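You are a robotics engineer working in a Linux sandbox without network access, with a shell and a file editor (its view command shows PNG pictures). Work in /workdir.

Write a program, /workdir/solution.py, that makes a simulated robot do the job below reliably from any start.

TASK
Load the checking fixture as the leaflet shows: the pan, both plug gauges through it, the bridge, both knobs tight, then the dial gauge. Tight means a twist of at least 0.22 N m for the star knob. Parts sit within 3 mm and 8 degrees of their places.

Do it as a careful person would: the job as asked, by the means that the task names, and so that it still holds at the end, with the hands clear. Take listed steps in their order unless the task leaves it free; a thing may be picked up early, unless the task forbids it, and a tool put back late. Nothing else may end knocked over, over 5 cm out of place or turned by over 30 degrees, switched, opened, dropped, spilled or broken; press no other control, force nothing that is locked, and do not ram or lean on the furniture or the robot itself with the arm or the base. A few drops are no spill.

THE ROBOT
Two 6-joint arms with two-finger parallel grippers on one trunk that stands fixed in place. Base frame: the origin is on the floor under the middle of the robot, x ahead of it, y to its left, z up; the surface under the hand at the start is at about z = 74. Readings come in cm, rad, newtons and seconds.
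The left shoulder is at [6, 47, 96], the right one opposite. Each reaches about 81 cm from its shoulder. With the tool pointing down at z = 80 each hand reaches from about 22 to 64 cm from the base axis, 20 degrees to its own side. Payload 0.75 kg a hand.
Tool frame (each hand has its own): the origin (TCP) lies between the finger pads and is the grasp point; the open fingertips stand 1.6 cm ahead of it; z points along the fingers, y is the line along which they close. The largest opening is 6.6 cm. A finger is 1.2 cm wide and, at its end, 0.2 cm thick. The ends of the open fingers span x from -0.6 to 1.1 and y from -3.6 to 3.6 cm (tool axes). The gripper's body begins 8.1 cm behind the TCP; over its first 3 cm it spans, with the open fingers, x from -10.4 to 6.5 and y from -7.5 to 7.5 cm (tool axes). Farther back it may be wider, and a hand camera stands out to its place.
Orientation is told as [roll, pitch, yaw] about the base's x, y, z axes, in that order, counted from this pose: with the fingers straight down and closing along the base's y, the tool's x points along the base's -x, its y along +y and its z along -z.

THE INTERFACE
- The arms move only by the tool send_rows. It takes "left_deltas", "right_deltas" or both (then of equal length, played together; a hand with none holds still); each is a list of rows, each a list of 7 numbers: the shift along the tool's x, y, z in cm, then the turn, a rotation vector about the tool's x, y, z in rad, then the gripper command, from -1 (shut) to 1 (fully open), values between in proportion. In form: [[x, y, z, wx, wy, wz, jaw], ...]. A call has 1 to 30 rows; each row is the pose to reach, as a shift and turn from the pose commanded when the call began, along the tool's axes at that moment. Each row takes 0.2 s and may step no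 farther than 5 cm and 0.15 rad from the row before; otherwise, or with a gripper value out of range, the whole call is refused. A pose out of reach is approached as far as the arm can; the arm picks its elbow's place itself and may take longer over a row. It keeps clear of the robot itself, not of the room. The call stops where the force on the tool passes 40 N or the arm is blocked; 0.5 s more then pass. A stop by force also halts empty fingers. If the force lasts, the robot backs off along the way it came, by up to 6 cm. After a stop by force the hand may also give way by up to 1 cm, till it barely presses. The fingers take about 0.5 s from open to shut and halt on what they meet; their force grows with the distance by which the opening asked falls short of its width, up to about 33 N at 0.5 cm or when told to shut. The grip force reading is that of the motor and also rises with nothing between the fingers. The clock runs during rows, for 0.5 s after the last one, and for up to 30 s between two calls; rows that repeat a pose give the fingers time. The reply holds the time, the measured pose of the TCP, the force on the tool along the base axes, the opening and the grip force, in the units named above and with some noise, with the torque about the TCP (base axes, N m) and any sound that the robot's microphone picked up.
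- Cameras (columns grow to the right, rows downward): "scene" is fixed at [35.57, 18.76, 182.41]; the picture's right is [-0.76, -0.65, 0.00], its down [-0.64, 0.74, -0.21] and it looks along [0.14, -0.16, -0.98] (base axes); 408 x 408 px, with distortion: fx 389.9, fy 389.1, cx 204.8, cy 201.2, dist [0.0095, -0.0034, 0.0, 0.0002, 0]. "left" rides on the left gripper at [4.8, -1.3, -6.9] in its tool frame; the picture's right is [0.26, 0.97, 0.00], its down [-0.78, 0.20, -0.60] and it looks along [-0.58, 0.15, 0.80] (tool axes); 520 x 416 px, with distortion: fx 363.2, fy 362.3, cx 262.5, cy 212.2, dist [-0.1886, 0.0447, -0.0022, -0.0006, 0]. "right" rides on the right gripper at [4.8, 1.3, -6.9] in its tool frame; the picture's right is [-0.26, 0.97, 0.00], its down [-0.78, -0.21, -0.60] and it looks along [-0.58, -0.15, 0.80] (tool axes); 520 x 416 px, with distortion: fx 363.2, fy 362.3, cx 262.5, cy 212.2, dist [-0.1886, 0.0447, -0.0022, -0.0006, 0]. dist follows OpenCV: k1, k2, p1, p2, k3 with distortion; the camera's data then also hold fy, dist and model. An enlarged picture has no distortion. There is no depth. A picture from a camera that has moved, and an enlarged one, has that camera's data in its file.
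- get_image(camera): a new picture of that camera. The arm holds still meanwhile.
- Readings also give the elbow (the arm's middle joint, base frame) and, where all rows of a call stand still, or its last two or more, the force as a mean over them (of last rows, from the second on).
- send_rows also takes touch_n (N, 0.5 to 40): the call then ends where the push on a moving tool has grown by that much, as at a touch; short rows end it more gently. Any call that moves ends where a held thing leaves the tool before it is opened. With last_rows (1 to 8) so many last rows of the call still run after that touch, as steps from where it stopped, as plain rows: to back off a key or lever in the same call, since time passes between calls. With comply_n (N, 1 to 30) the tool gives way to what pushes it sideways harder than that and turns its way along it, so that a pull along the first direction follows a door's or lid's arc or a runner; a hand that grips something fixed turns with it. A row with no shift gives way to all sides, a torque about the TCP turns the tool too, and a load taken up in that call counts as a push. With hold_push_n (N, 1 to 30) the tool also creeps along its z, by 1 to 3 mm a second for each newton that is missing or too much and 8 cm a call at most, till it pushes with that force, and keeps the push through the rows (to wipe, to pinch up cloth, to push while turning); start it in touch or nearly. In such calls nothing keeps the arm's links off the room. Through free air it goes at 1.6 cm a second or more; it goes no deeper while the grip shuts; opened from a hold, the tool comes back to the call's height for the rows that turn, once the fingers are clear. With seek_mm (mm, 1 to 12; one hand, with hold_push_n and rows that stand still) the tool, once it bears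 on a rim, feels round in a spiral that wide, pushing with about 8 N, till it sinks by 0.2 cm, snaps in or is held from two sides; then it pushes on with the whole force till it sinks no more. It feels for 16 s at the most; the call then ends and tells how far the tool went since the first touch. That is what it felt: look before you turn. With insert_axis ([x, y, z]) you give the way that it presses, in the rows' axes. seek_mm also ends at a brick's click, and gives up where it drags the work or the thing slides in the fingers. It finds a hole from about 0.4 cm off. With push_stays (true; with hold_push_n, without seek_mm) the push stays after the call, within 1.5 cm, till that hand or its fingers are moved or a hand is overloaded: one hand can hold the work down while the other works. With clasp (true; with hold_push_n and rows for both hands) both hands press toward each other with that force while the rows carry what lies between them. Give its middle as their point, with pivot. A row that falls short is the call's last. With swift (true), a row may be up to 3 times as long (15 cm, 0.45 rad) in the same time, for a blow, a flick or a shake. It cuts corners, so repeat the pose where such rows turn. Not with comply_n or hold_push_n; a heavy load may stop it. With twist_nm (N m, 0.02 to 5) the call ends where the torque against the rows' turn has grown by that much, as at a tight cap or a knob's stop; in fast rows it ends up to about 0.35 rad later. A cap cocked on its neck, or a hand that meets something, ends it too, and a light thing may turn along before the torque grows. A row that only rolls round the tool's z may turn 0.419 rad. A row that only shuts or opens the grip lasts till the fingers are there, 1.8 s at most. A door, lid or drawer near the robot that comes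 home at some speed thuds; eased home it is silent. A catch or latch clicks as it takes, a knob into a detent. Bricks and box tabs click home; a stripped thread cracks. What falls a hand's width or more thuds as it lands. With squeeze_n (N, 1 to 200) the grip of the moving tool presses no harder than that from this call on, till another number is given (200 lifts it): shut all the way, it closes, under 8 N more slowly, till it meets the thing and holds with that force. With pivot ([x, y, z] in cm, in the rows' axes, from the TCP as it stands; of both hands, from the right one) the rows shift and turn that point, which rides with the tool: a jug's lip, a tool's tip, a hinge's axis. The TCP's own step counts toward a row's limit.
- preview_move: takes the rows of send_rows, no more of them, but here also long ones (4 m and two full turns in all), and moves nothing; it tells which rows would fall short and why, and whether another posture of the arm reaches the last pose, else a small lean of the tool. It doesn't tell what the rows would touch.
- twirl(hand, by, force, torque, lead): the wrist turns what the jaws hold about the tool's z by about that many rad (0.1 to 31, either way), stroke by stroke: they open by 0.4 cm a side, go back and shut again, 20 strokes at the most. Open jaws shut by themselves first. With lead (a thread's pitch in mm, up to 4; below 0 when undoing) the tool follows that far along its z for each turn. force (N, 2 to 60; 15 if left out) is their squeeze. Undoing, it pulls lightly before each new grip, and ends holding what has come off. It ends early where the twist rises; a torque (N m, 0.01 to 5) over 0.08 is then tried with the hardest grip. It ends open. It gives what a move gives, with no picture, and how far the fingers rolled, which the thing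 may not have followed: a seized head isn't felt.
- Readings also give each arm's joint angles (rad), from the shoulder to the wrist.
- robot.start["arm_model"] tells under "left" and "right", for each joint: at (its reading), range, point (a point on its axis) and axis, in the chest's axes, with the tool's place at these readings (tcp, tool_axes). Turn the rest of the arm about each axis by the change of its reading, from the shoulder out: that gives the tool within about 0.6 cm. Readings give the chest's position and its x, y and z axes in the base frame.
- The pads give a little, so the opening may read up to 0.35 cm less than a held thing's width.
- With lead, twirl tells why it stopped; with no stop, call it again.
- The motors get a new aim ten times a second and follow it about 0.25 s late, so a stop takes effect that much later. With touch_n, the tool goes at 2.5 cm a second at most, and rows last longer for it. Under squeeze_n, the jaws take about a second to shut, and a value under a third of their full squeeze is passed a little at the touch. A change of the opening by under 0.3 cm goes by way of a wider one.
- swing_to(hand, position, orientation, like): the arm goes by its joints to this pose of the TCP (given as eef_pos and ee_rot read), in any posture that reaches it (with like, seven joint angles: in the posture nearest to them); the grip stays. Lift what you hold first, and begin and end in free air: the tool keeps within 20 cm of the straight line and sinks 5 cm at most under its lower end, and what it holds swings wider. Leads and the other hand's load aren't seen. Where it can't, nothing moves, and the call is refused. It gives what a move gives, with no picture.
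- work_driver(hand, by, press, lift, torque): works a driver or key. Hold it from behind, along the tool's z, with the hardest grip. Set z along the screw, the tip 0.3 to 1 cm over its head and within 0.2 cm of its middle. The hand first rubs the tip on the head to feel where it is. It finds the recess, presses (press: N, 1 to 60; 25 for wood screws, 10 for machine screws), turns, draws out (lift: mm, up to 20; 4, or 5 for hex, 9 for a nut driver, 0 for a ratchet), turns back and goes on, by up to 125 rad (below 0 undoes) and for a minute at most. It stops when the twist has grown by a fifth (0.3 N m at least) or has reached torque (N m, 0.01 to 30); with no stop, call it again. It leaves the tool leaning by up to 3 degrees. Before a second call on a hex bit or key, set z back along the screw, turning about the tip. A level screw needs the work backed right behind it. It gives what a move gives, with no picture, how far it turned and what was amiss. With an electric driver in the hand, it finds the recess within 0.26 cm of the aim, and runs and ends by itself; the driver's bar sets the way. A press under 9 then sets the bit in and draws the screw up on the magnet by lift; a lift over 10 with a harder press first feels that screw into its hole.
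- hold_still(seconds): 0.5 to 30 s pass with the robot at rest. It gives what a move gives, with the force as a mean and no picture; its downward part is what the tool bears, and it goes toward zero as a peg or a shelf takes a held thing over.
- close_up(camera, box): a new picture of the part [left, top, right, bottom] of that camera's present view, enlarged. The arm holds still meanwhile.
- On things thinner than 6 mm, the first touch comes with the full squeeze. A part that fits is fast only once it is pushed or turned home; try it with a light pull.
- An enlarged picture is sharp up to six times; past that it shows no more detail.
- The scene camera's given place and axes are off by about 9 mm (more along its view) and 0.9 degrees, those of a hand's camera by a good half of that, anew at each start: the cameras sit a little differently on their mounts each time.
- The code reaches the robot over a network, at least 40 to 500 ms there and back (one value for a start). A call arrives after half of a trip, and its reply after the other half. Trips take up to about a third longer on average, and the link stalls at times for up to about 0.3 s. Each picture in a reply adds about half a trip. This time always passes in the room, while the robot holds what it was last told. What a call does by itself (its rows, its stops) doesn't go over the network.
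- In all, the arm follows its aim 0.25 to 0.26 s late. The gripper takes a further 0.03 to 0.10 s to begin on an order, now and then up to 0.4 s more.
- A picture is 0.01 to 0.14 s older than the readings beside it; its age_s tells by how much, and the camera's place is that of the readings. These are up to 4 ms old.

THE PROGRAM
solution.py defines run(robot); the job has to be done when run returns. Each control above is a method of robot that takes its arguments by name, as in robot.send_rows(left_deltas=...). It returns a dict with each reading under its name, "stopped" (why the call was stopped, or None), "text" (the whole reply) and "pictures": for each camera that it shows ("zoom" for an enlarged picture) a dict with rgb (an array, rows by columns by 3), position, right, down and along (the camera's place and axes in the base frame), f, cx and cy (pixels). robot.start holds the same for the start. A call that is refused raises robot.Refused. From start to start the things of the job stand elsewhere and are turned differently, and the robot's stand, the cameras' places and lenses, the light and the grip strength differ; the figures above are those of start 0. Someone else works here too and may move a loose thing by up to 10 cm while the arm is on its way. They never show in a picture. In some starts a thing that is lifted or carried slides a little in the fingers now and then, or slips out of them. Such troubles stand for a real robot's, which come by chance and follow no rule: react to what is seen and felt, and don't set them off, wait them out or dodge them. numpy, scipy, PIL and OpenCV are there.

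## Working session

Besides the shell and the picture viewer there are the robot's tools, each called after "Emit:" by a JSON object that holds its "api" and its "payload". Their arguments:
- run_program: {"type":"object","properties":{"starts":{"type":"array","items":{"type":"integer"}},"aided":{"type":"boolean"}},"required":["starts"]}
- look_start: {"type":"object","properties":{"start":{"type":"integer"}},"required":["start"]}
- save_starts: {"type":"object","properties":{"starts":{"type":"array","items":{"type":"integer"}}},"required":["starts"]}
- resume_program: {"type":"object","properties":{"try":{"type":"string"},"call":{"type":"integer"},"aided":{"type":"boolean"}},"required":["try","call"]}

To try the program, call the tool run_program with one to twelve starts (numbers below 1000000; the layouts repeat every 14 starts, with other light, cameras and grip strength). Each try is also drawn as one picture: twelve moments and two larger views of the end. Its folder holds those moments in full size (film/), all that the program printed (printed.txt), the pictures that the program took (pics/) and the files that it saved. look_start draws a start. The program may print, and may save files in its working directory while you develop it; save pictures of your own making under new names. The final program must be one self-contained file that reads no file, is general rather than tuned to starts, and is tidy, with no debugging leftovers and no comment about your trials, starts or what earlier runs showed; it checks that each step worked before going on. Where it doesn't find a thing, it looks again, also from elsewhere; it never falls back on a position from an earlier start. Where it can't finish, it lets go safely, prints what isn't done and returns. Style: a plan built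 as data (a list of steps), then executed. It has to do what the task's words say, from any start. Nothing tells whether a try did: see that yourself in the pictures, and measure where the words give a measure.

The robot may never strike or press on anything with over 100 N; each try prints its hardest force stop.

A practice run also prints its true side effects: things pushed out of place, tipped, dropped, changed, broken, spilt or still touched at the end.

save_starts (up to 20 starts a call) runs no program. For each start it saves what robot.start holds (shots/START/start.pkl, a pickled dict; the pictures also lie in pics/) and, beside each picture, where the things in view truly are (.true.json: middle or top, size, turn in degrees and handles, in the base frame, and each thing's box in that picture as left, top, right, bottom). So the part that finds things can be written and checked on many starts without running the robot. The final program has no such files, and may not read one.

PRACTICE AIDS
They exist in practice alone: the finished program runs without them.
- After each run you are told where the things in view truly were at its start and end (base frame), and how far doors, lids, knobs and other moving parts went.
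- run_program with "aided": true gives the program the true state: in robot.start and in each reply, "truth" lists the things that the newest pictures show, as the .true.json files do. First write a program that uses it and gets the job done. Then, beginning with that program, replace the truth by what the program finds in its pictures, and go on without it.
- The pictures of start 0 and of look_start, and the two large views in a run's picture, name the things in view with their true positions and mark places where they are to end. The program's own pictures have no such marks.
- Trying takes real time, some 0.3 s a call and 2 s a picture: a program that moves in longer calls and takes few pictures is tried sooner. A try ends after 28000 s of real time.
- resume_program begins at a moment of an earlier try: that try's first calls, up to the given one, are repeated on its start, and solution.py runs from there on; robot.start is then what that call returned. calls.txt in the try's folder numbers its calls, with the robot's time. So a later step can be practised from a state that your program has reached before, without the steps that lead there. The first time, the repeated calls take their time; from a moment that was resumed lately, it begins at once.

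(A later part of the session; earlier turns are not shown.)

```bash
cd /workdir && cat src/c_things.py src/d_vision.py
```

```text
# ---------------------------------------------------------------- the things of the job
TABLE, BENCH_HALF = 74.0, 65.0                      # the fixture is bolted to the middle of the bench
ROUND_AT, SQUARE_AT = (-2.8, 4.5), (2.8, -4.5)      # the bushes, and the holes in the pan
STUD_Y, BUSH_TOP, POST_TOP, STUD_TOP = 10.6, 3.18, 6.0, 8.6
PAN_FLOOR, BRIDGE_TOP = 0.2, 1.2
PAD = np.array([0.3, 0.0, 1.0])                     # middle of the fingertips' pads in the tool frame
SIDES = (-1, 1)


def square(profile):
    return [(r, r, z) for r, z in profile]


def block(material, x, y, z):
    return [(material, np.array([[a, b, c] for a in x for b in y for c in z], float))]


def fixture_pieces():
    top = 1.98
    pieces = slab("blue", [(8.14, 13.945, 0), (8.14, 13.945, top - 0.06), (8.08, 13.885, top)])
    pieces += lathe("green", [(1.27, top), (1.27, BUSH_TOP)], ROUND_AT) + disc("hole", 0.635, BUSH_TOP, ROUND_AT)
    pieces += slab("yellow", square([(1.29, top), (1.29, BUSH_TOP)]), SQUARE_AT)
    pieces += patch("hole", 0.635, BUSH_TOP, SQUARE_AT)
    for i in SIDES:
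        pieces += lathe("black", [(0.98, top), (0.98, POST_TOP)], (0, i * STUD_Y))
        pieces += lathe("steel", [(0.39, POST_TOP), (0.39, STUD_TOP - 0.2), (0.3, STUD_TOP)], (0, i * STUD_Y))
        pieces += lathe("steel", [(0.855, top), (0.855, BUSH_TOP)], (3.0 * i, 5.0 * i))
        for j in SIDES:
            pieces += lathe("any", [(0.43, top), (0.43, top + 0.1)], (6.805 * i, 12.505 * j))
            for at in ((5.57 * i, 4.8 * j), (2.6 * i, 8.07 * j)):
                pieces += lathe("steel", [(0.49, top), (0.49, 3.82), (0.17, 4.8)], at)
    return pieces


def rack_pieces():
    pieces = slab("wood", [(6.49, 9.475, 0), (6.49, 9.475, 1.6)])
    pieces += lathe("black", [(0.87, 1.6), (0.87, 5.6)], (3.0, -5.5)) + disc("hole", 0.5, 5.6, (3.0, -5.5))
    pieces += disc("hole", 0.66, 1.6, (-3.5, 6.47)) + patch("hole", 0.685, 1.6, (-3.5, 0.0))
    for y in (0.48, 6.48):
        pieces += lathe("steel", [(0.33, 1.6), (0.33, 2.2)], (3.0, y))
    for i in SIDES:
        for j in SIDES:
            pieces += lathe("any", [(0.43, 1.6), (0.43, 1.7)], (5.6 * i, 8.59 * j))
    return pieces


def pan_pieces():
    pieces = slab("steel", [(4.85, 7.35, 0), (4.85, 7.35, PAN_FLOOR)])
    for i in SIDES:
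        for x, y in (((4.85 * i, 5.0 * i), (-7.5, 7.5)), ((-5.0, 5.0), (7.35 * i, 7.5 * i))):
            pieces += block("any", x, y, (0, 2.797)) + block("rim", x, y, (2.797, 2.8))
    for layer, (material, r) in enumerate((("green", 1.185), ("steel", 0.865), ("any", 0.635)), 1):
        pieces += disc(material, r, PAN_FLOOR, ROUND_AT, layer)
    for layer, (material, r) in enumerate((("yellow", 1.145), ("steel", 0.835), ("any", 0.645)), 1):
        pieces += patch(material, r, PAN_FLOOR, SQUARE_AT, layer)
    return pieces


def bridge_pieces():
    pieces = slab("orange", [(1.295, 12.2, 0.015), (1.295, 12.2, BRIDGE_TOP - 0.015)])
    for y, r in ((-STUD_Y, 0.44), (0, 0.41), (STUD_Y, 0.44)):
        pieces += disc("hole", r, BRIDGE_TOP - 0.015, (0, y)) + disc("hole", r, 0.012, (0, y))
    return pieces


def knob_pieces():
    def grip(r):
        return [(r - 0.18, 0.8), (r, 0.96), (r, 1.86), (r - 0.1, 1.98)]
    pieces = lathe("brass", [(0.853, 0), (0.853, 0.8)]) + lathe("black", grip(1.537))
    pieces += disc("hole", 0.44, 1.98) + disc("hole", 0.44, -0.003)
    for a in np.arange(6) * np.pi / 3:
        pieces += lathe("black", grip(0.705), (0.995 * np.cos(a), 0.995 * np.sin(a)))
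    return pieces


def dial_pieces():
    stem = [(0.1, 0), (0.2, 0.18), (0.2, 1.8), (0.29, 1.8), (0.4, 1.9), (0.4, 3.78), (0.7, 3.78), (0.7, 4.38)]
    case = [(1.955, 4.38), (2.1, 4.525), (2.1, 5.865), (1.965, 6.0)]
    return lathe("steel", stem) + lathe("black", case) + disc("white", 1.914, 6.0)


def finger_pieces(side):
    """A finger as stacked sections (z, x from, x to, y from, y to), y counted from its tip's inner edge."""
    sections = [(1.583, -0.185, 0.818, 0.0, 0.175), (-3.0, -1.87, 1.72, 0.482, 2.23), (-3.7, -2.15, 1.85, 0.53, 2.5),
                (-4.6, -2.5, 2.62, 0.68, 2.65), (-5.2, -2.7, 2.73, 0.72, 2.72), (-7.3, -2.0, 2.3, 0.75, 2.75)]
    rings = [[[x, side * y, z] for x in (x0, x1) for y in (y0, y1)] for z, x0, x1, y0, y1 in sections]
    return [("finger", np.array(a + b)) for a, b in zip(rings, rings[1:])]


PIN = [(0.48, 0), (0.6, 0.12), (0.6, 1.2)]
PALM_PIECES = (block("any", (-2.1, 2.1), (-7.5, 7.5), (-10.2, -8.0)) + block("any", (-4.0, 3.6), (-3.6, 3.6), (-22, -8.5))
               + block("any", (-11.3, -4.0), (-2.6, 2.6), (-14.0, -9.3)))
LENS_PIECES = block("any", (2.1, 6.6), (-2.6, 2.6), (-9.6, -7.0))
FINGERS = {side: Shape(finger_pieces(side), 0.2) for side in SIDES}
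PALM = Shape(PALM_PIECES, 1.0)
FOREARM = Shape(block("any", (-3.5, 3.5), (-4.5, 4.5), (-32, 2)), 1.5)
LENS = Shape(LENS_PIECES, 1.0)
BENCH = Shape(block("any", (-30, 120), (-110, 110), (TABLE - 30, TABLE)), 60.0)
STAND = Shape(block("any", (-20, 19.5), (-66, 66), (TABLE, TABLE + 10)), 3.0)


def spins(count, span=2 * np.pi):
    return np.array([pose(rot(EZ * a)) for a in np.arange(count) * span / count])


def tilted(degrees):
    return pose(rot(EY * np.radians(degrees)))


def attitudes(tilts, count, span=2 * np.pi):
    """A part's axis at these tilts, pointing in count ways (fewer where it is steep)."""
    return [s @ tilted(tilt) for tilt in tilts for s in spins(max(1, round(count * np.sin(np.radians(tilt)))), span)]


class Kind:
    """A sort of thing: its shape, and what it takes to find it.

    cues are (paint, the point of the thing that it marks, its size); tries are the attitudes to search;
    grain is how many pixels to the cm that search needs, and leeway how far from its cue the thing may be."""

    def __init__(self, name, shape, cues, tries, grain, leeway, flat=False):
        self.name, self.shape, self.cues, self.tries = name, shape, cues, tries
        self.grain, self.leeway, self.flat = grain, leeway, flat


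FIXTURE = Kind("fixture", Shape(fixture_pieces(), 0.3), [("blue", (0, 0, 2), 7.0)], spins(60), 1.5, 4.0, True)
RACK = Kind("rack", Shape(rack_pieces(), 0.3), [("wood", (0, 0, 1.6), 5.0)], spins(48), 1.8, 4.0, True)
LEAFLET = Kind("leaflet", Shape([("white", np.array([[x, 21.1 * i, z] for x, z in ((0, 0), (15.3, 26.6), (20.5, 0)) for i in SIDES]))], 0.6),
               [("print", (7.6, 0, 13.3), 12.0)], pose(rot(-EZ * 0.5)) @ spins(12, 1.09), 1.0, 16.0, True)
PAN = Kind("pan", Shape(pan_pieces(), 0.25), [("odd", (0, 0, 1.4), 6.0), ("green", (*ROUND_AT, 0.2), 1.0), ("yellow", (*SQUARE_AT, 0.2), 1.0)], spins(48), 2.0, 3.5, True)
BRIDGE = Kind("bridge", Shape(bridge_pieces(), 0.2), [("orange", (0, 0, 0.6), 7.0)], spins(45, np.pi), 2.5, 4.0, True)
ROUND_PLUG = Kind("round plug gauge", Shape(lathe("steel", PIN) + lathe("green", [(0.83, 1.2), (0.892, 1.27), (0.892, 4.3), (0.8, 4.4)]), 0.2),
                  [("green", (0, 0, 2.8), 0.8)], attitudes((0, 45, 90, 135, 180), 16), 7.0, 0.9)
SQUARE_PLUG = Kind("square plug gauge", Shape(slab("steel", square(PIN)) + slab("yellow", square([(0.824, 1.2), (0.824, 4.33), (0.76, 4.4)])), 0.2),
                   [("yellow", (0, 0, 2.8), 0.8)], attitudes((45, 90, 135), 16) + [s @ tilted(t) for t in (0, 180) for s in spins(5, np.pi / 2)], 7.0, 0.9)
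KNOB = Kind("star knob", Shape(knob_pieces(), 0.2), [("odd", (0, 0, 1.4), 1.0)], attitudes((45, 90, 135), 12) + [s @ tilted(t) for t in (0, 180) for s in spins(3, np.pi / 3)], 7.0, 1.5)
DIAL = Kind("dial gauge", Shape(dial_pieces(), 0.2), [("odd", (0, 0, 5.0), 1.0)], attitudes((0, 22, 45, 67, 90, 180), 20), 5.5, 2.4)


# ---------------------------------------------------------------- fitting models to pictures
# Paint as (log red/green, log blue/green): its hue, the spread of that, and its least strength.
PAINT = {"blue": ((-0.39, 0.31), 0.45, 0.26), "green": ((-0.66, -0.4), 0.45, 0.22),
         "yellow": ((0.17, -1.0), 0.3, 0.45), "orange": ((0.62, -0.95), 0.3, 0.62),
         "wood": ((0.24, -0.36), 0.4, 0.18), "brass": ((0.28, -1.0), 0.5, 0.2)}
DARKNESS = np.array([{"hole": 2, "black": 1, "finger": 1, "white": -1, "rim": -1}.get(m, 0) for m in MATERIALS])


def step_up(x, at, width):
    return 0.5 + 0.5 * np.tanh((x - at) / width)


class View:
    """An undistorted picture, the body of the camera that took it, and the arms' bodies as they then stood."""

    def __init__(self, rgb, f, centre, camera, tint=(0.0, 0.0), arms=()):
        self.rgb, self.f, self.centre = rgb, f, np.array(centre, float)
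        self.camera, self.tint, self.arms = camera, tint, list(arms)
        self.size = np.array(rgb.shape[1::-1])
        self.smooth = cv2.GaussianBlur(rgb.astype(np.float32), (0, 0), 0.8)
        log = np.log(self.smooth + 10)
        self.light = np.log(self.smooth.mean(2) + 10)
        self.chroma = np.dstack([log[..., 0] - log[..., 1], log[..., 2] - log[..., 1]]) - np.float32(tint)
        strength = np.hypot(self.chroma[..., 0], self.chroma[..., 1])
        hue = np.arctan2(self.chroma[..., 1], self.chroma[..., 0])
        self.like = np.ones((len(MATERIALS),) + hue.shape, np.float32)
        for name, ((u, v), spread, least) in PAINT.items():
            off = np.abs(wrap(hue - float(np.arctan2(v, u))))
            self.like[MAT[name]] = step_up(strength, least, least / 3) * step_up(-off, -spread, spread / 3)
        self.smaller = {}

    def shrunk(self, by):
        if by == 1:
            return self
        if by not in self.smaller:
            w, h = self.size // by
            rgb = cv2.resize(self.rgb[:h * by, :w * by], (w, h), interpolation=cv2.INTER_AREA)
            self.smaller[by] = View(rgb, self.f / by, (self.centre + 0.5) / by - 0.5, self.camera, self.tint, self.arms)
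        return self.smaller[by]

    def scale(self, point):
        """Pixels to the cm at a point."""
        return self.f / np.linalg.norm(point - self.eye)

    def at_grain(self, grain, point):
        return self.shrunk(max(1, round(self.scale(point) / grain)))

    def pixels(self):
        return np.stack(np.meshgrid(np.arange(self.size[0]), np.arange(self.size[1])), -1)

    @property
    def eye(self):
        return self.camera.pose[:3, 3]

    def project(self, pts):
        p = apply(inv(self.camera.pose), pts)
        return self.centre + self.f * p[..., :2] / np.maximum(p[..., 2:], 1e-3)

    def rays(self, uv):
        d = (np.asarray(uv, float) - self.centre) / self.f
        return unit(np.concatenate([d, np.ones_like(d[..., :1])], -1)) @ self.camera.pose[:3, :3].T

    def on_level(self, uv, z):
        d = self.rays(uv)
        return self.eye + d * ((z - self.eye[2]) / d[..., 2:])

    def inside(self, uv, margin=0):
        return ((uv >= margin) & (uv <= self.size - 1 - margin)).all(-1)

    def border(self, a, b, mat_a, mat_b):
        """How well (0 to 1) pixels a and b look like two sides of a border between these materials."""
        def index(uv):
            uv = np.rint(uv).astype(np.int32)
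            return np.clip(uv[..., 1], 0, self.size[1] - 1) * self.size[0] + np.clip(uv[..., 0], 0, self.size[0] - 1)
        a, b = index(a), index(b)
        light, chroma, like = self.light.ravel(), self.chroma.view(np.complex64).ravel(), self.like.ravel()
        mat_a, mat_b = mat_a[:, None], mat_b[:, None]
        lighter = light[a] - light[b]
        contrast = lighter ** 2 + np.abs(chroma[a] - chroma[b]) ** 2
        score = contrast / (contrast + 0.03)
        order = np.sign(DARKNESS[mat_b] - DARKNESS[mat_a]).astype(np.float32)
        score *= np.clip(1 + 6 * order * lighter, 0.1, 1)
        for own, other, mat, beside in ((a, b, mat_a, mat_b), (b, a, mat_b, mat_a)):
            score *= 0.15 + 0.85 * like[mat * light.size + own]
            exclusive = (mat >= MAT["blue"]) & (beside != MAT["hole"]) & (beside != MAT["any"])
            exclusive &= (mat != MAT["wood"]) | (beside != MAT["steel"])
            score *= 1 - np.float32(0.6) * exclusive * like[mat * light.size + other]
        return score


class Edges:
    """The borders between materials that a body should show in a view."""

    def __init__(self, view, body, scene, side=2.0):
        t, eye = body.pose, view.eye
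        local, tangents = body.shape.outline(apply(inv(t), eye))
        pts = apply(t, local)
        uv = view.project(pts)
        keep = view.inside(uv, 3)
        local, pts, uv = local[keep], pts[keep], uv[keep]
        along = unit(view.project(pts + 0.01 * tangents[keep] @ t[:3, :3].T) - uv)
        normal = along[:, ::-1] * [1, -1]
        bodies = [body] + [b for b in scene + view.arms if b is not body]
        rays = view.rays(np.vstack([uv, uv - side * normal, uv + side * normal,
                                    uv - 0.1 * normal, uv + 0.1 * normal]))
        depth, material, _ = (x.reshape(5, -1) for x in cast(bodies, eye, rays))
        keep = (depth[0] > np.linalg.norm(pts - eye, axis=1) - 0.04) & (material[1] != material[2])
        keep &= ((material[3:] == material[1:3]) | (material[3:] == MAT["rim"])).all(0)
        keep &= (DARKNESS[material[1]] != 1) | (DARKNESS[material[2]] != 1)
        keep = np.nonzero(keep)[0]
        cells = np.floor(uv[keep] / max(1.0, 0.8 * body.shape.step * view.scale(body.middle))) @ [1, 4096]
        keep = keep[np.sort(np.unique(cells, return_index=True)[1])]
        self.view, self.body, self.side = view, body, side
        self.local, self.uv, self.normal = local[keep], uv[keep], normal[keep]
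        self.mat_a, self.mat_b = material[1, keep], material[2, keep]

    def scores(self, shifts, pick=slice(None)):
        """Border scores of the points, moved by shifts (pixels)."""
        uv, d = self.uv[pick, None] + shifts, self.side * self.normal[pick, None]
        return self.view.border(uv - d, uv + d, self.mat_a[pick], self.mat_b[pick])

    def search(self, reach):
        """Finds the likeliest three borders along each point's normal."""
        s = np.arange(-reach - 2, reach + 3)
        shifts = s[None, :, None] * self.normal[:, None]
        along = (self.normal[:, ::-1] * [1, -1])[:, None]
        colour = sum(cv2.remap(self.view.smooth, (self.uv[:, None] + shifts + k * along).astype(np.float32), None,
                               cv2.INTER_LINEAR, borderMode=cv2.BORDER_REPLICATE) for k in (-1.5, 0, 1.5))
        slope = np.linalg.norm(colour[:, 2:] - colour[:, :-2], axis=2)
        before, here, after = slope[:, :-2], slope[:, 1:-1], slope[:, 2:]
        score = self.scores(shifts[:, 2:-2]) * ((here >= before) & (here > after))
        place = s[2:-2] + np.clip(0.5 * (after - before) / (2 * here - before - after + 1e-6), -0.5, 0.5)
        best = np.argsort(-score, axis=1)[:, :3]
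        self.score, self.place = np.take_along_axis(score, best, 1), np.take_along_axis(place, best, 1)

    def match(self, spread):
        """Offset (pixels) to the best border near each point as things now stand, and its weight."""
        pts = apply(self.body.pose, self.local)
        off = self.place - ((self.view.project(pts) - self.uv) * self.normal).sum(1)[:, None]
        self.noise = np.hypot(0.5, 0.012 * self.view.f / np.linalg.norm(pts - self.view.eye, axis=1))
        weight = self.score / (1 + (off / np.maximum(spread, 2.5 * self.noise)[:, None]) ** 2) ** 2
        best = weight.argmax(1)[:, None]
        return pts, np.take_along_axis(off, best, 1)[:, 0], np.take_along_axis(weight, best, 1)[:, 0]


def agreement(views, body, scene):
    """Share of a body's expected borders that the views show, in the direction where they show least."""
    shown, expected = np.zeros((2, 2)), 4 * np.eye(2)
    for view in views:
        edges = Edges(view, body, scene)
        if len(edges.uv):
            edges.search(4)
            shown += edges.normal.T @ (edges.normal * edges.match(2.0)[2][:, None])
            expected += edges.normal.T @ edges.normal
    return float(np.linalg.eigvals(np.linalg.solve(expected, shown)).real.min())


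def slide(view, bodies, scene, reach, most=250):
    """The shift in the picture (up to reach pixels) that suits the bodies' borders best, and its score."""
    shifts = np.mgrid[-reach:reach + 1, -reach:reach + 1].reshape(2, -1).T
    sets = [Edges(view, body, scene, 1.3) for body in bodies]
    count = sum(len(e.uv) for e in sets)
    if count < 6:
        return np.zeros(2), 0.0
    score = np.vstack([e.scores(shifts[None], slice(None, None, 1 + count // most)) for e in sets]).mean(0)
    return shifts[score.argmax()].astype(float), float(score.max())


def fit(pairs, scene, free, reaches=(10, 5, 3)):
    """Moves the free bodies until the (view, body) pairs agree with the pictures.

    free maps a body to how far it may be off: three shifts and three turns along its own axes.
    Returns what the pictures alone tell about those numbers (an information matrix)."""
    slot = {body: 6 * i for i, body in enumerate(free)}
    origin = {body: body.local.copy() for body in free}
    stiffness = 1 / np.concatenate([np.asarray(s, float) for s in free.values()]) ** 2
    told = np.zeros((len(stiffness),) * 2)
    for reach in reaches:
        sets = [e for e in (Edges(view, body, scene) for view, body in pairs) if len(e.uv)]
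        for edges in sets:
            edges.search(reach)
        for spread in reach * np.array([1.0, 0.7, 0.5, 0.35, 0.3]):
            told, pull = np.zeros_like(told), np.zeros(len(told))
            for edges in sets:
                pts, off, weight = edges.match(spread)
                cam = edges.view.camera.pose
                p = apply(inv(cam), pts)
                g = np.column_stack([edges.normal, -(edges.normal * p[:, :2]).sum(1) / p[:, 2]])
                g = (g * edges.view.f / p[:, 2:]) @ cam[:3, :3].T
                jac = np.zeros((len(pts), len(told)))
                for sign, line in ((1, edges.body.lineage()), (-1, edges.view.camera.lineage())):
                    for body in line:
                        if body in slot:
                            t = body.pose
                            rows = np.hstack([g @ t[:3, :3], np.cross(pts - t[:3, 3], g) @ t[:3, :3]])
                            jac[:, slot[body]:slot[body] + 6] += sign * rows
                weight = weight ** 1.5 / (2 * edges.noise) ** 2
                told += jac.T @ (jac * weight[:, None])
                pull += jac.T @ (off * weight)
            moved = np.concatenate([twist(inv(origin[body]) @ body.local) for body in free])
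            step = np.linalg.solve(told + np.diag(stiffness), pull - stiffness * moved)
            for body, i in slot.items():
                body.local = body.local @ pose(rot(step[i + 3:i + 6]), step[i:i + 3])
    return told
```

```bash
cd /workdir && cat src/e_find.py src/f_arm.py
```

```text
# ---------------------------------------------------------------- finding things
SEEN, SURE = 0.3, 0.52      # agreement that counts as a sighting, and as one past doubt


class Thing(Body):
    def __init__(self, kind, local=None):
        super().__init__(kind.shape, local)
        self.kind = kind


def sink(body, eye, supports):
    """Moves a body along the line of sight to where it lies on the table or on one of the supports."""
    way = unit(body.middle - eye)
    body.local = shifted(body.local, way * (TABLE - body.lowest) / way[2])
    for _ in range(40):
        if room_between([body], supports, 0.0) > -0.1:
            break
        body.local = shifted(body.local, way * 0.2 / way[2])


def refine(thing, views, scene, levels=(1, 2.2, 7), level_ground=False):
    """Fits a thing to views from coarse to fine and tells how well it then agrees with them.

    One view alone leaves its distance as it is."""
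    cameras = {v.camera: v.camera.local for v in views if len(views) > 1}
    for level in levels:
        middle = thing.middle
        if level_ground:
            handle, slack = Body(None, pose(p=middle)), (3, 3, 1e-3, 1e-4, 1e-4, 0.2)
        else:
            handle = Body(None, pose(frame(middle - views[0].eye, EX + 0.3 * EY), middle))
            slack = (1, 1, 1 if len(views) > 1 else 0.05, 0.3, 0.3, 0.3)
        thing.attach(handle)
        free = {handle: slack} | dict.fromkeys(cameras, (0.03, 0.03, 0.03, 0.001, 0.001, 0.001))
        fit([(v.at_grain(thing.kind.grain * level, middle), thing) for v in views], scene,
            free if level == levels[-1] else {handle: slack}, (5, 3))
        thing.attach(None)
    score = agreement(views, thing, scene)
    for camera, local in cameras.items():
        camera.local = local
    return score


def search(kind, views, scene, uv, anchor):
    """The likeliest pose of a thing whose anchor point shows near a pixel of the first view, and its score."""
    view, thing = views[0], Thing(kind)
    coarse = view.at_grain(kind.grain, view.on_level(uv, TABLE))
    supports = [b for b in scene if isinstance(b, Thing) and b.kind.flat and not kind.flat]
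    tried = []
    for attitude in kind.tries:
        thing.local = attitude
        arm = apply(attitude, anchor)
        spot = view.on_level(uv, TABLE + arm[2] - thing.lowest)
        thing.local = shifted(attitude, spot - arm)
        shift, score = slide(coarse, [thing], [], int(np.ceil(kind.leeway * coarse.scale(spot))), 120)
        tried.append((score, shifted(attitude, coarse.on_level(coarse.project(spot) + shift, spot[2]) - arm)))
    fitted = []
    for _, thing.local in sorted(tried, key=lambda t: -t[0])[:12]:
        sink(thing, view.eye, supports)
        score = refine(thing, views, scene, level_ground=kind.flat)
        if len(views) == 1:
            sink(thing, view.eye, supports)
            score = agreement(views, thing, scene)
        fitted.append((score, thing.local))
        if len(fitted) >= 4 and not 0.15 < max(score for score, _ in fitted) < SURE:
            break
    return max(fitted, key=lambda t: t[0])


def cue_map(view, cue):
    """How much each pixel looks like a cue: a paint, print on paper, or anything odd on a plain ground."""
    if cue in PAINT:
        return view.like[MAT[cue]]
    edges = np.hypot(cv2.Sobel(view.light, -1, 1, 0), cv2.Sobel(view.light, -1, 0, 1)) / 4
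    edges = np.clip(edges - 2 * np.median(edges), 0, 0.3) / 0.3
    width = int(5 * view.scale(view.on_level(view.size / 2, TABLE))) | 1
    ground = cv2.morphologyEx(cv2.GaussianBlur(view.light, (0, 0), 2), cv2.MORPH_CLOSE, np.ones((width, width)))
    if cue == "print":
        return edges * step_up(ground, np.median(view.light) + 0.2, 0.1) * (np.abs(view.chroma).max(2) < 0.25)
    return (edges + np.clip(ground - view.light - 0.15, 0, 0.6) / 0.6) / 2


def unexplained(view, scene, cue):
    """Where a view may show a loose thing: over the table, and not where known bodies account for the cue."""
    small, scene = view.at_grain(3.0, view.on_level(view.size / 2, TABLE)), scene + view.arms
    uv = small.pixels()
    rays = small.rays(uv)
    _, material, which = (x.reshape(uv.shape[:2]) for x in cast(scene, small.eye, rays.reshape(-1, 3)))
    ground = np.array([getattr(b, "kind", None) in (FIXTURE, RACK, PAN, BRIDGE) for b in scene] + [True])
    blocked = ~ground[which] | ndimage.maximum_filter(which >= len(scene) - len(view.arms), 9)
    if cue in PAINT:
        blocked |= material == MAT[cue]
    else:
        key = material + 20 * which
        blocked |= (DARKNESS[material] > 0) | (ndimage.maximum_filter(key, 2) != ndimage.minimum_filter(key, 2))
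    blocked = ndimage.maximum_filter(blocked, 3)
    x, y, _ = np.moveaxis(small.on_level(uv, TABLE), -1, 0)
    middle = next((b.pose[1, 3] for b in scene if getattr(b, "kind", None) is FIXTURE), 0.0)
    blocked |= (rays[..., 2] > -0.2) | (x < 23) | (x > (140 if cue == "print" else 85)) | (np.abs(y - middle) > BENCH_HALF - 4)
    return cv2.resize(np.float32(~blocked), tuple(int(n) for n in view.size))


def clues(view, scene, cue, size, most):
    """The pixels where a cue is strongest, best first."""
    radius = size * view.scale(view.on_level(view.size / 2, TABLE))
    by = max(1, int(radius / 3))
    strength = np.float32(cue_map(view, cue) * unexplained(view, scene, cue))
    strength = cv2.GaussianBlur(cv2.blur(strength, (by, by))[by // 2::by, by // 2::by], (0, 0), radius / by,
                                borderType=cv2.BORDER_CONSTANT)
    v, u = np.nonzero((strength == ndimage.maximum_filter(strength, 7)) & (strength > 0.03))
    order = np.argsort(-strength[v, u])[:most]
    return np.column_stack([u, v])[order] * by + by // 2


# ---------------------------------------------------------------- one arm
OPEN = 6.6


class Trouble(Exception):
    """Something didn't go as planned; the step has to be taken up afresh."""


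def hand_bodies(tool, width):
    return [Body(FINGERS[s], pose(p=(0, s * width / 2, 0)), tool) for s in SIDES] + [Body(PALM, parent=tool)]


def weigh(told, noise):
    """Square root of an information matrix, once independent noise is added."""
    cover = np.linalg.inv(told + 1e-3 * np.eye(len(told))) + np.diag(np.square(noise))
    return np.linalg.inv(np.linalg.cholesky((cover + cover.T) / 2))


class Arm:
    """Knows where an arm truly is, and moves it in spite of its soft, sticky joints."""
    SAG = np.radians([0, 0.176, 0.085, 0, 0, 0])             # for each N m of weight
    DRAG = np.radians([0.15, 0.55, 0.55, 0.2, 0.3, 0.12])    # how far a moving joint trails its aim
    LOAD_DRAG = np.radians([0, 0.08, 0, 0, 0, 0])            # and how much farther for each N m
    WRIST = np.arange(6) >= 3
    LOW = np.array([-1.9, -1.3, 0.3, -2.4, 0.3, -2.85])
    HIGH = np.array([1.9, 1.205, 2.7, 2.4, 2.1, 2.85])
    DOUBT = np.array([3, 3, 0.1, 1e-3, 1e-3, 0.03, 0.007, 0.009, 0.009, 0.044, 0.044, 0.044, 0.7, 0.7, 0.7, 0.008, 0.008, 0.008])

    def __init__(self, robot, name):
        start = robot.start
        self.robot, self.name = robot, name
        self.chain = Chain(start["arm_model"][name], start["chest position"])
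        self.given_mount = inv(read_pose(start, name)) @ camera_pose(start["pictures"][name])
        self.errors, self.sightings = np.zeros(18), []
        self.base, self.offsets, self.mount = self.unpack(self.errors)
        self.bias = np.zeros((2, 6))
        self.opening, self.held, self.grip = OPEN, None, Body(None, pose(p=PAD))
        self.read(start)
        self.aim, self.aim_known = self.reading - self.lag(self.q, np.zeros(6)), False

    # where it is
    def unpack(self, errors):
        """The base's pose, the joints' offsets and the camera's mount that these errors stand for."""
        return (pose(rot(errors[3:6]), errors[:3]), errors[6:12], self.given_mount @ pose(rot(errors[15:]), errors[12:15]))

    def read(self, reply):
        q = np.array(reply[self.name + "_joint angles"])[Chain.JOINTS]
        tool, points, axes = self.chain.links(q)
        told = read_pose(reply, self.name)
        jac = np.vstack([np.cross(axes, tool[:3, 3] - points).T / 0.012, axes.T / 0.001, np.eye(6) / 0.0006])
        miss = np.concatenate([(told[:3, 3] - tool[:3, 3]) / 0.012, rotvec(told[:3, :3] @ tool[:3, :3].T) / 0.001, np.zeros(6)])
        self.reading = q + np.linalg.solve(jac.T @ jac, jac.T @ miss)
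        self.width = reply[self.name + "_gripper_width"]
        self.torque = np.array(reply[self.name + "_wrist_torque"])
        self.place()

    def place(self):
        self.q = self.reading + self.offsets
        self.tool = self.grip.parent = Body(None, self.tool_at(self.q))
        self.camera = Body(None, self.mount, self.tool)

    def calibrate(self):
        """Fits the arm's errors to where its camera was seen to be: in the room, or (no reading) on the hand."""
        def misfit(errors):
            base, offsets, mount = self.unpack(errors)
            return np.concatenate([errors / self.DOUBT] + [
                weight @ twist(inv(seen) @ (mount if q is None else base @ self.chain.forward(q + offsets) @ mount))
                for q, seen, weight in self.sightings])
        for turn in range(5):
            miss = misfit(self.errors)
            jac = np.column_stack([(misfit(self.errors + 1e-6 * e) - miss) / 1e-6 for e in np.eye(18)])
            odd = np.square(miss[18:].reshape(-1, 6)).sum(1) * (turn > 1)
            trust = np.concatenate([np.ones(18), np.repeat(1 / (1 + odd / 30), 6)])
            self.errors = self.errors - np.linalg.solve(jac.T @ (jac * trust[:, None]), jac.T @ (miss * trust))
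        self.base, self.offsets, self.mount = self.unpack(self.errors)
        self.place()

    @property
    def shoulder(self):
        return apply(self.base, self.chain.shoulder)

    def tool_at(self, q):
        return self.base @ self.chain.forward(q)

    def joints(self, t):
        return self.chain.inverse(inv(self.base) @ t)

    def strain(self, t):
        """How awkward tool poses are for the arm; inf where they are out of its reach."""
        t = inv(self.base) @ t
        q, far = self.chain.inverse(t) - self.offsets, np.linalg.norm(self.chain.stretch(t), axis=-1)
        cost = (0.5 * np.clip((far - 57) / 3, 0, 1) ** 2 + 0.3 * np.clip((32 - far) / 10, 0, 1) ** 2
                + 0.4 * np.clip((0.8 - q[..., 4]) / 0.5, 0, 1) ** 2 + 0.05 * q[..., 3] ** 2 + 0.015 * q[..., 5] ** 2)
        return np.where((far < 59.8) & (q > self.LOW).all(-1) & (q < self.HIGH).all(-1), cost, np.inf)

    def limbs(self, q):
        _, points, axes = self.chain.links(q)
        return [Body(FOREARM, self.base @ pose(frame(b - a, axes[1]), b)) for a, b in (points[1:3], points[2:4])]

    def bodies(self, q=None):
        """The arm's solids as it stands, or as it would stand with other joint angles."""
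        tool = self.tool if q is None else Body(None, self.tool_at(q))
        return hand_bodies(tool, self.width) + self.limbs(self.q if q is None else q) + [Body(LENS, parent=tool)]

    def solve(self, goal, point, q=None, lever=1.0):
        """Joint angles that take a point of the tool to its place at the goal pose, waist and elbow held still."""
        q, free, goal = np.array(self.q if q is None else q), [1, 3, 4, 5], inv(self.base) @ goal
        weight = np.array([1, 1, 1, 1, 1, lever])
        for _ in range(4):
            tool, points, axes = self.chain.links(q)
            at = apply(tool, point)
            jac = (np.hstack([np.cross(axes, at - points), axes]) * weight)[free].T
            miss = np.concatenate([apply(goal, point) - at, rotvec(goal[:3, :3] @ tool[:3, :3].T)]) * weight
            q[free] += np.linalg.solve(jac.T @ jac + 1e-4 * np.eye(4), jac.T @ miss)
        return q

    def raised(self, q, by):
        """Joint angles with the tool about so much higher, by the shoulder alone."""
        reach = np.hypot(*(self.chain.forward(q)[:2, 3] - self.chain.shoulder[:2]))
        return q - np.eye(6)[1] * by / reach

    # how it moves
    def lag(self, q, way):
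        """Where the joints come to rest beside their aims after moving this way (0: not moving)."""
        tool, points, axes = self.chain.links(q)
        weight = np.zeros(6)
        for kg, at, count in ((0.8, points[1:3].mean(0), 2), (0.9, points[2:4].mean(0), 3), (0.9, apply(tool, -12.5 * EZ), 6)):
            weight[:count] += (np.cross(at - points, -0.0981 * kg * EZ) * axes).sum(1)[:count]
        learnt = (self.bias[0] * (1 - way) + self.bias[1] * (1 + way)) / 2
        return self.SAG * weight - way * (self.DRAG + self.LOAD_DRAG * np.abs(weight)) + learnt

    def play(self, aims, **options):
        """Sends joint aims as rows. Tells whether they ran to their end."""
        rows, last = [], self.aim
        only_rolls = np.abs(np.array(aims) - last)[:, :5].max() < 1e-6
        for aim in aims:
            shift, turn = gap(self.chain.forward(last), self.chain.forward(aim))
            rows += list(np.linspace(last, aim, 2 + int(max(shift / 4.6, turn / (0.41 if only_rolls else 0.138))))[1:])
            last = aim
        for i in range(0, len(rows), 30):
            origin = inv(self.chain.forward(self.aim))
            deltas = [[*map(float, twist(origin @ self.chain.forward(aim))), float(2 * self.opening / OPEN - 1)]
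                      for aim in rows[i:i + 30]]
            reply = self.robot.send_rows(**{self.name + "_deltas": deltas}, **options)
            self.read(reply)
            if reply["stopped"]:
                self.aim, self.aim_known = self.reading, False
                return False
            self.aim = rows[i + len(deltas) - 1]
        return True

    def follow(self, path, learn=True):
        """Leads the joints along a path, a row for each point; in free air it learns from where they end."""
        way, last, aims = np.zeros(6), self.q, []
        for q in path:
            way, last = np.where(np.abs(q - last) > 1e-5, np.sign(q - last), way), q
            aims.append(q - self.offsets - self.lag(q, way))
        ended = self.play(aims + aims[-1:])
        if ended and learn:
            miss = np.clip(self.q - last, -0.012, 0.012) * 0.8
            self.bias = np.clip(self.bias + miss * [way < 0, way > 0], -0.025, 0.025)
        return ended

    def glide(self, path, pace=1.0):
        """Moves through free air along a path of joint angles, easing in and out."""
        path = np.vstack([self.q, path])
        poses = [self.chain.forward(q) for q in path]
        steps = np.array([gap(a, b) for a, b in zip(poses, poses[1:])]) / [4.0, 0.125]
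        steps = np.maximum(steps.max(1), np.abs(np.diff(path, axis=0)).max(1) / 0.16) / pace
        along = np.concatenate([[0], np.cumsum(steps + 1e-9)])
        count = int(np.ceil(along[-1] + min(3, 2 * np.sqrt(along[-1]))))
        speed = np.minimum(1, np.minimum(np.arange(count) + 0.7, count - np.arange(count) - 0.6) / 3)
        marks = np.cumsum(speed) / speed.sum() * along[-1]
        if not self.follow(np.column_stack([np.interp(marks, along, joint) for joint in path.T])):
            raise Trouble(f"the {self.name} arm was stopped on its way")

    def rest(self):
        """Lets the joints stand where they are, with no pull left in them."""
        self.play([self.reading - self.lag(self.q, np.zeros(6))])

    def set_jaws(self, opening, **options):
        self.opening = float(np.clip(opening, 0, OPEN))
        self.play([self.aim] * 2, **options)

    def renew_aim(self):
        """After a stop the commanded pose is known only roughly: in free air, set it anew."""
        aim = self.reading - self.lag(self.q, np.zeros(6))
        t = self.chain.forward(aim)
        turn = Rotation.from_matrix(t[:3, :3] @ np.diag([-1.0, 1, -1])).as_euler("xyz")
        try:
            reply = self.robot.swing_to(hand=self.name, position=t[:3, 3].tolist(), orientation=turn.tolist(),
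                                        like=np.insert(aim, 2, 0).tolist())
        except self.robot.Refused:
            return
        self.read(reply)
        self.aim, self.aim_known = aim, not reply["stopped"]

    def miss(self, goal, point, lever):
        """How far from its place at the goal a point of the tool would land if the shoulder alone were lowered."""
        q = self.solve(goal, point, lever=lever)
        landing = self.tool_at(np.where(np.arange(6) == 1, q, self.q))
        askew = rotvec(self.tool_at(q)[:3, :3] @ landing[:3, :3].T)[2]
        return np.hypot(np.linalg.norm(apply(landing, point) - apply(goal, point)), askew * lever)

    def urge(self, q, moving):
        """One small step toward joint angles; only the moving joints are pulled past their friction."""
        way = np.clip((q - self.q) / 0.002, -1, 1) * moving
        return self.play([q - self.offsets - self.lag(q, way)] * 2)

    def settle(self, goal, point, within=0.15):
        """Takes a point of the tool the last millimetres to its place at the goal; returns how far above that it ends."""
        for turn in range(7):
            off = apply(self.tool.pose, point) - apply(goal, point)
            moving = self.WRIST * (np.hypot(*off[:2]) > within) * 0.6 + np.eye(6)[1] * (abs(off[2]) > 0.22)
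            if turn == 6 or not moving.any():
                return off[2]
            q = self.solve(shifted(goal, EZ * off[2] * (0.4 - 0.2 * turn if moving[1] else 1)), point)
            self.urge(q, moving)

    def spin(self, axis, point, by, pace, **options):
        """Turns the tool about a line of its own, by pace rad a row. Tells whether it went all the way."""
        tool = self.tool.pose
        angles = np.linspace(0, by, int(abs(by) / pace) + 2)
        path = self.joints(np.array([tool @ turned(np.eye(4), axis * a, point) for a in angles]))
        way = np.clip(np.diff(path, axis=0) / 0.002, -1, 1)
        return self.play(list(self.aim + path[1:] - path[0] + way * self.DRAG), **options)

    def trim(self, goal, point, within, lever=1.0):
        """Sets the wrist so that lowering the shoulder alone takes a point of the tool to its place at the goal."""
        for _ in range(5):
            if self.miss(goal, point, lever) > within:
                self.urge(np.where(self.WRIST, self.solve(goal, point, lever=lever), self.q), 0.6 * self.WRIST)
```

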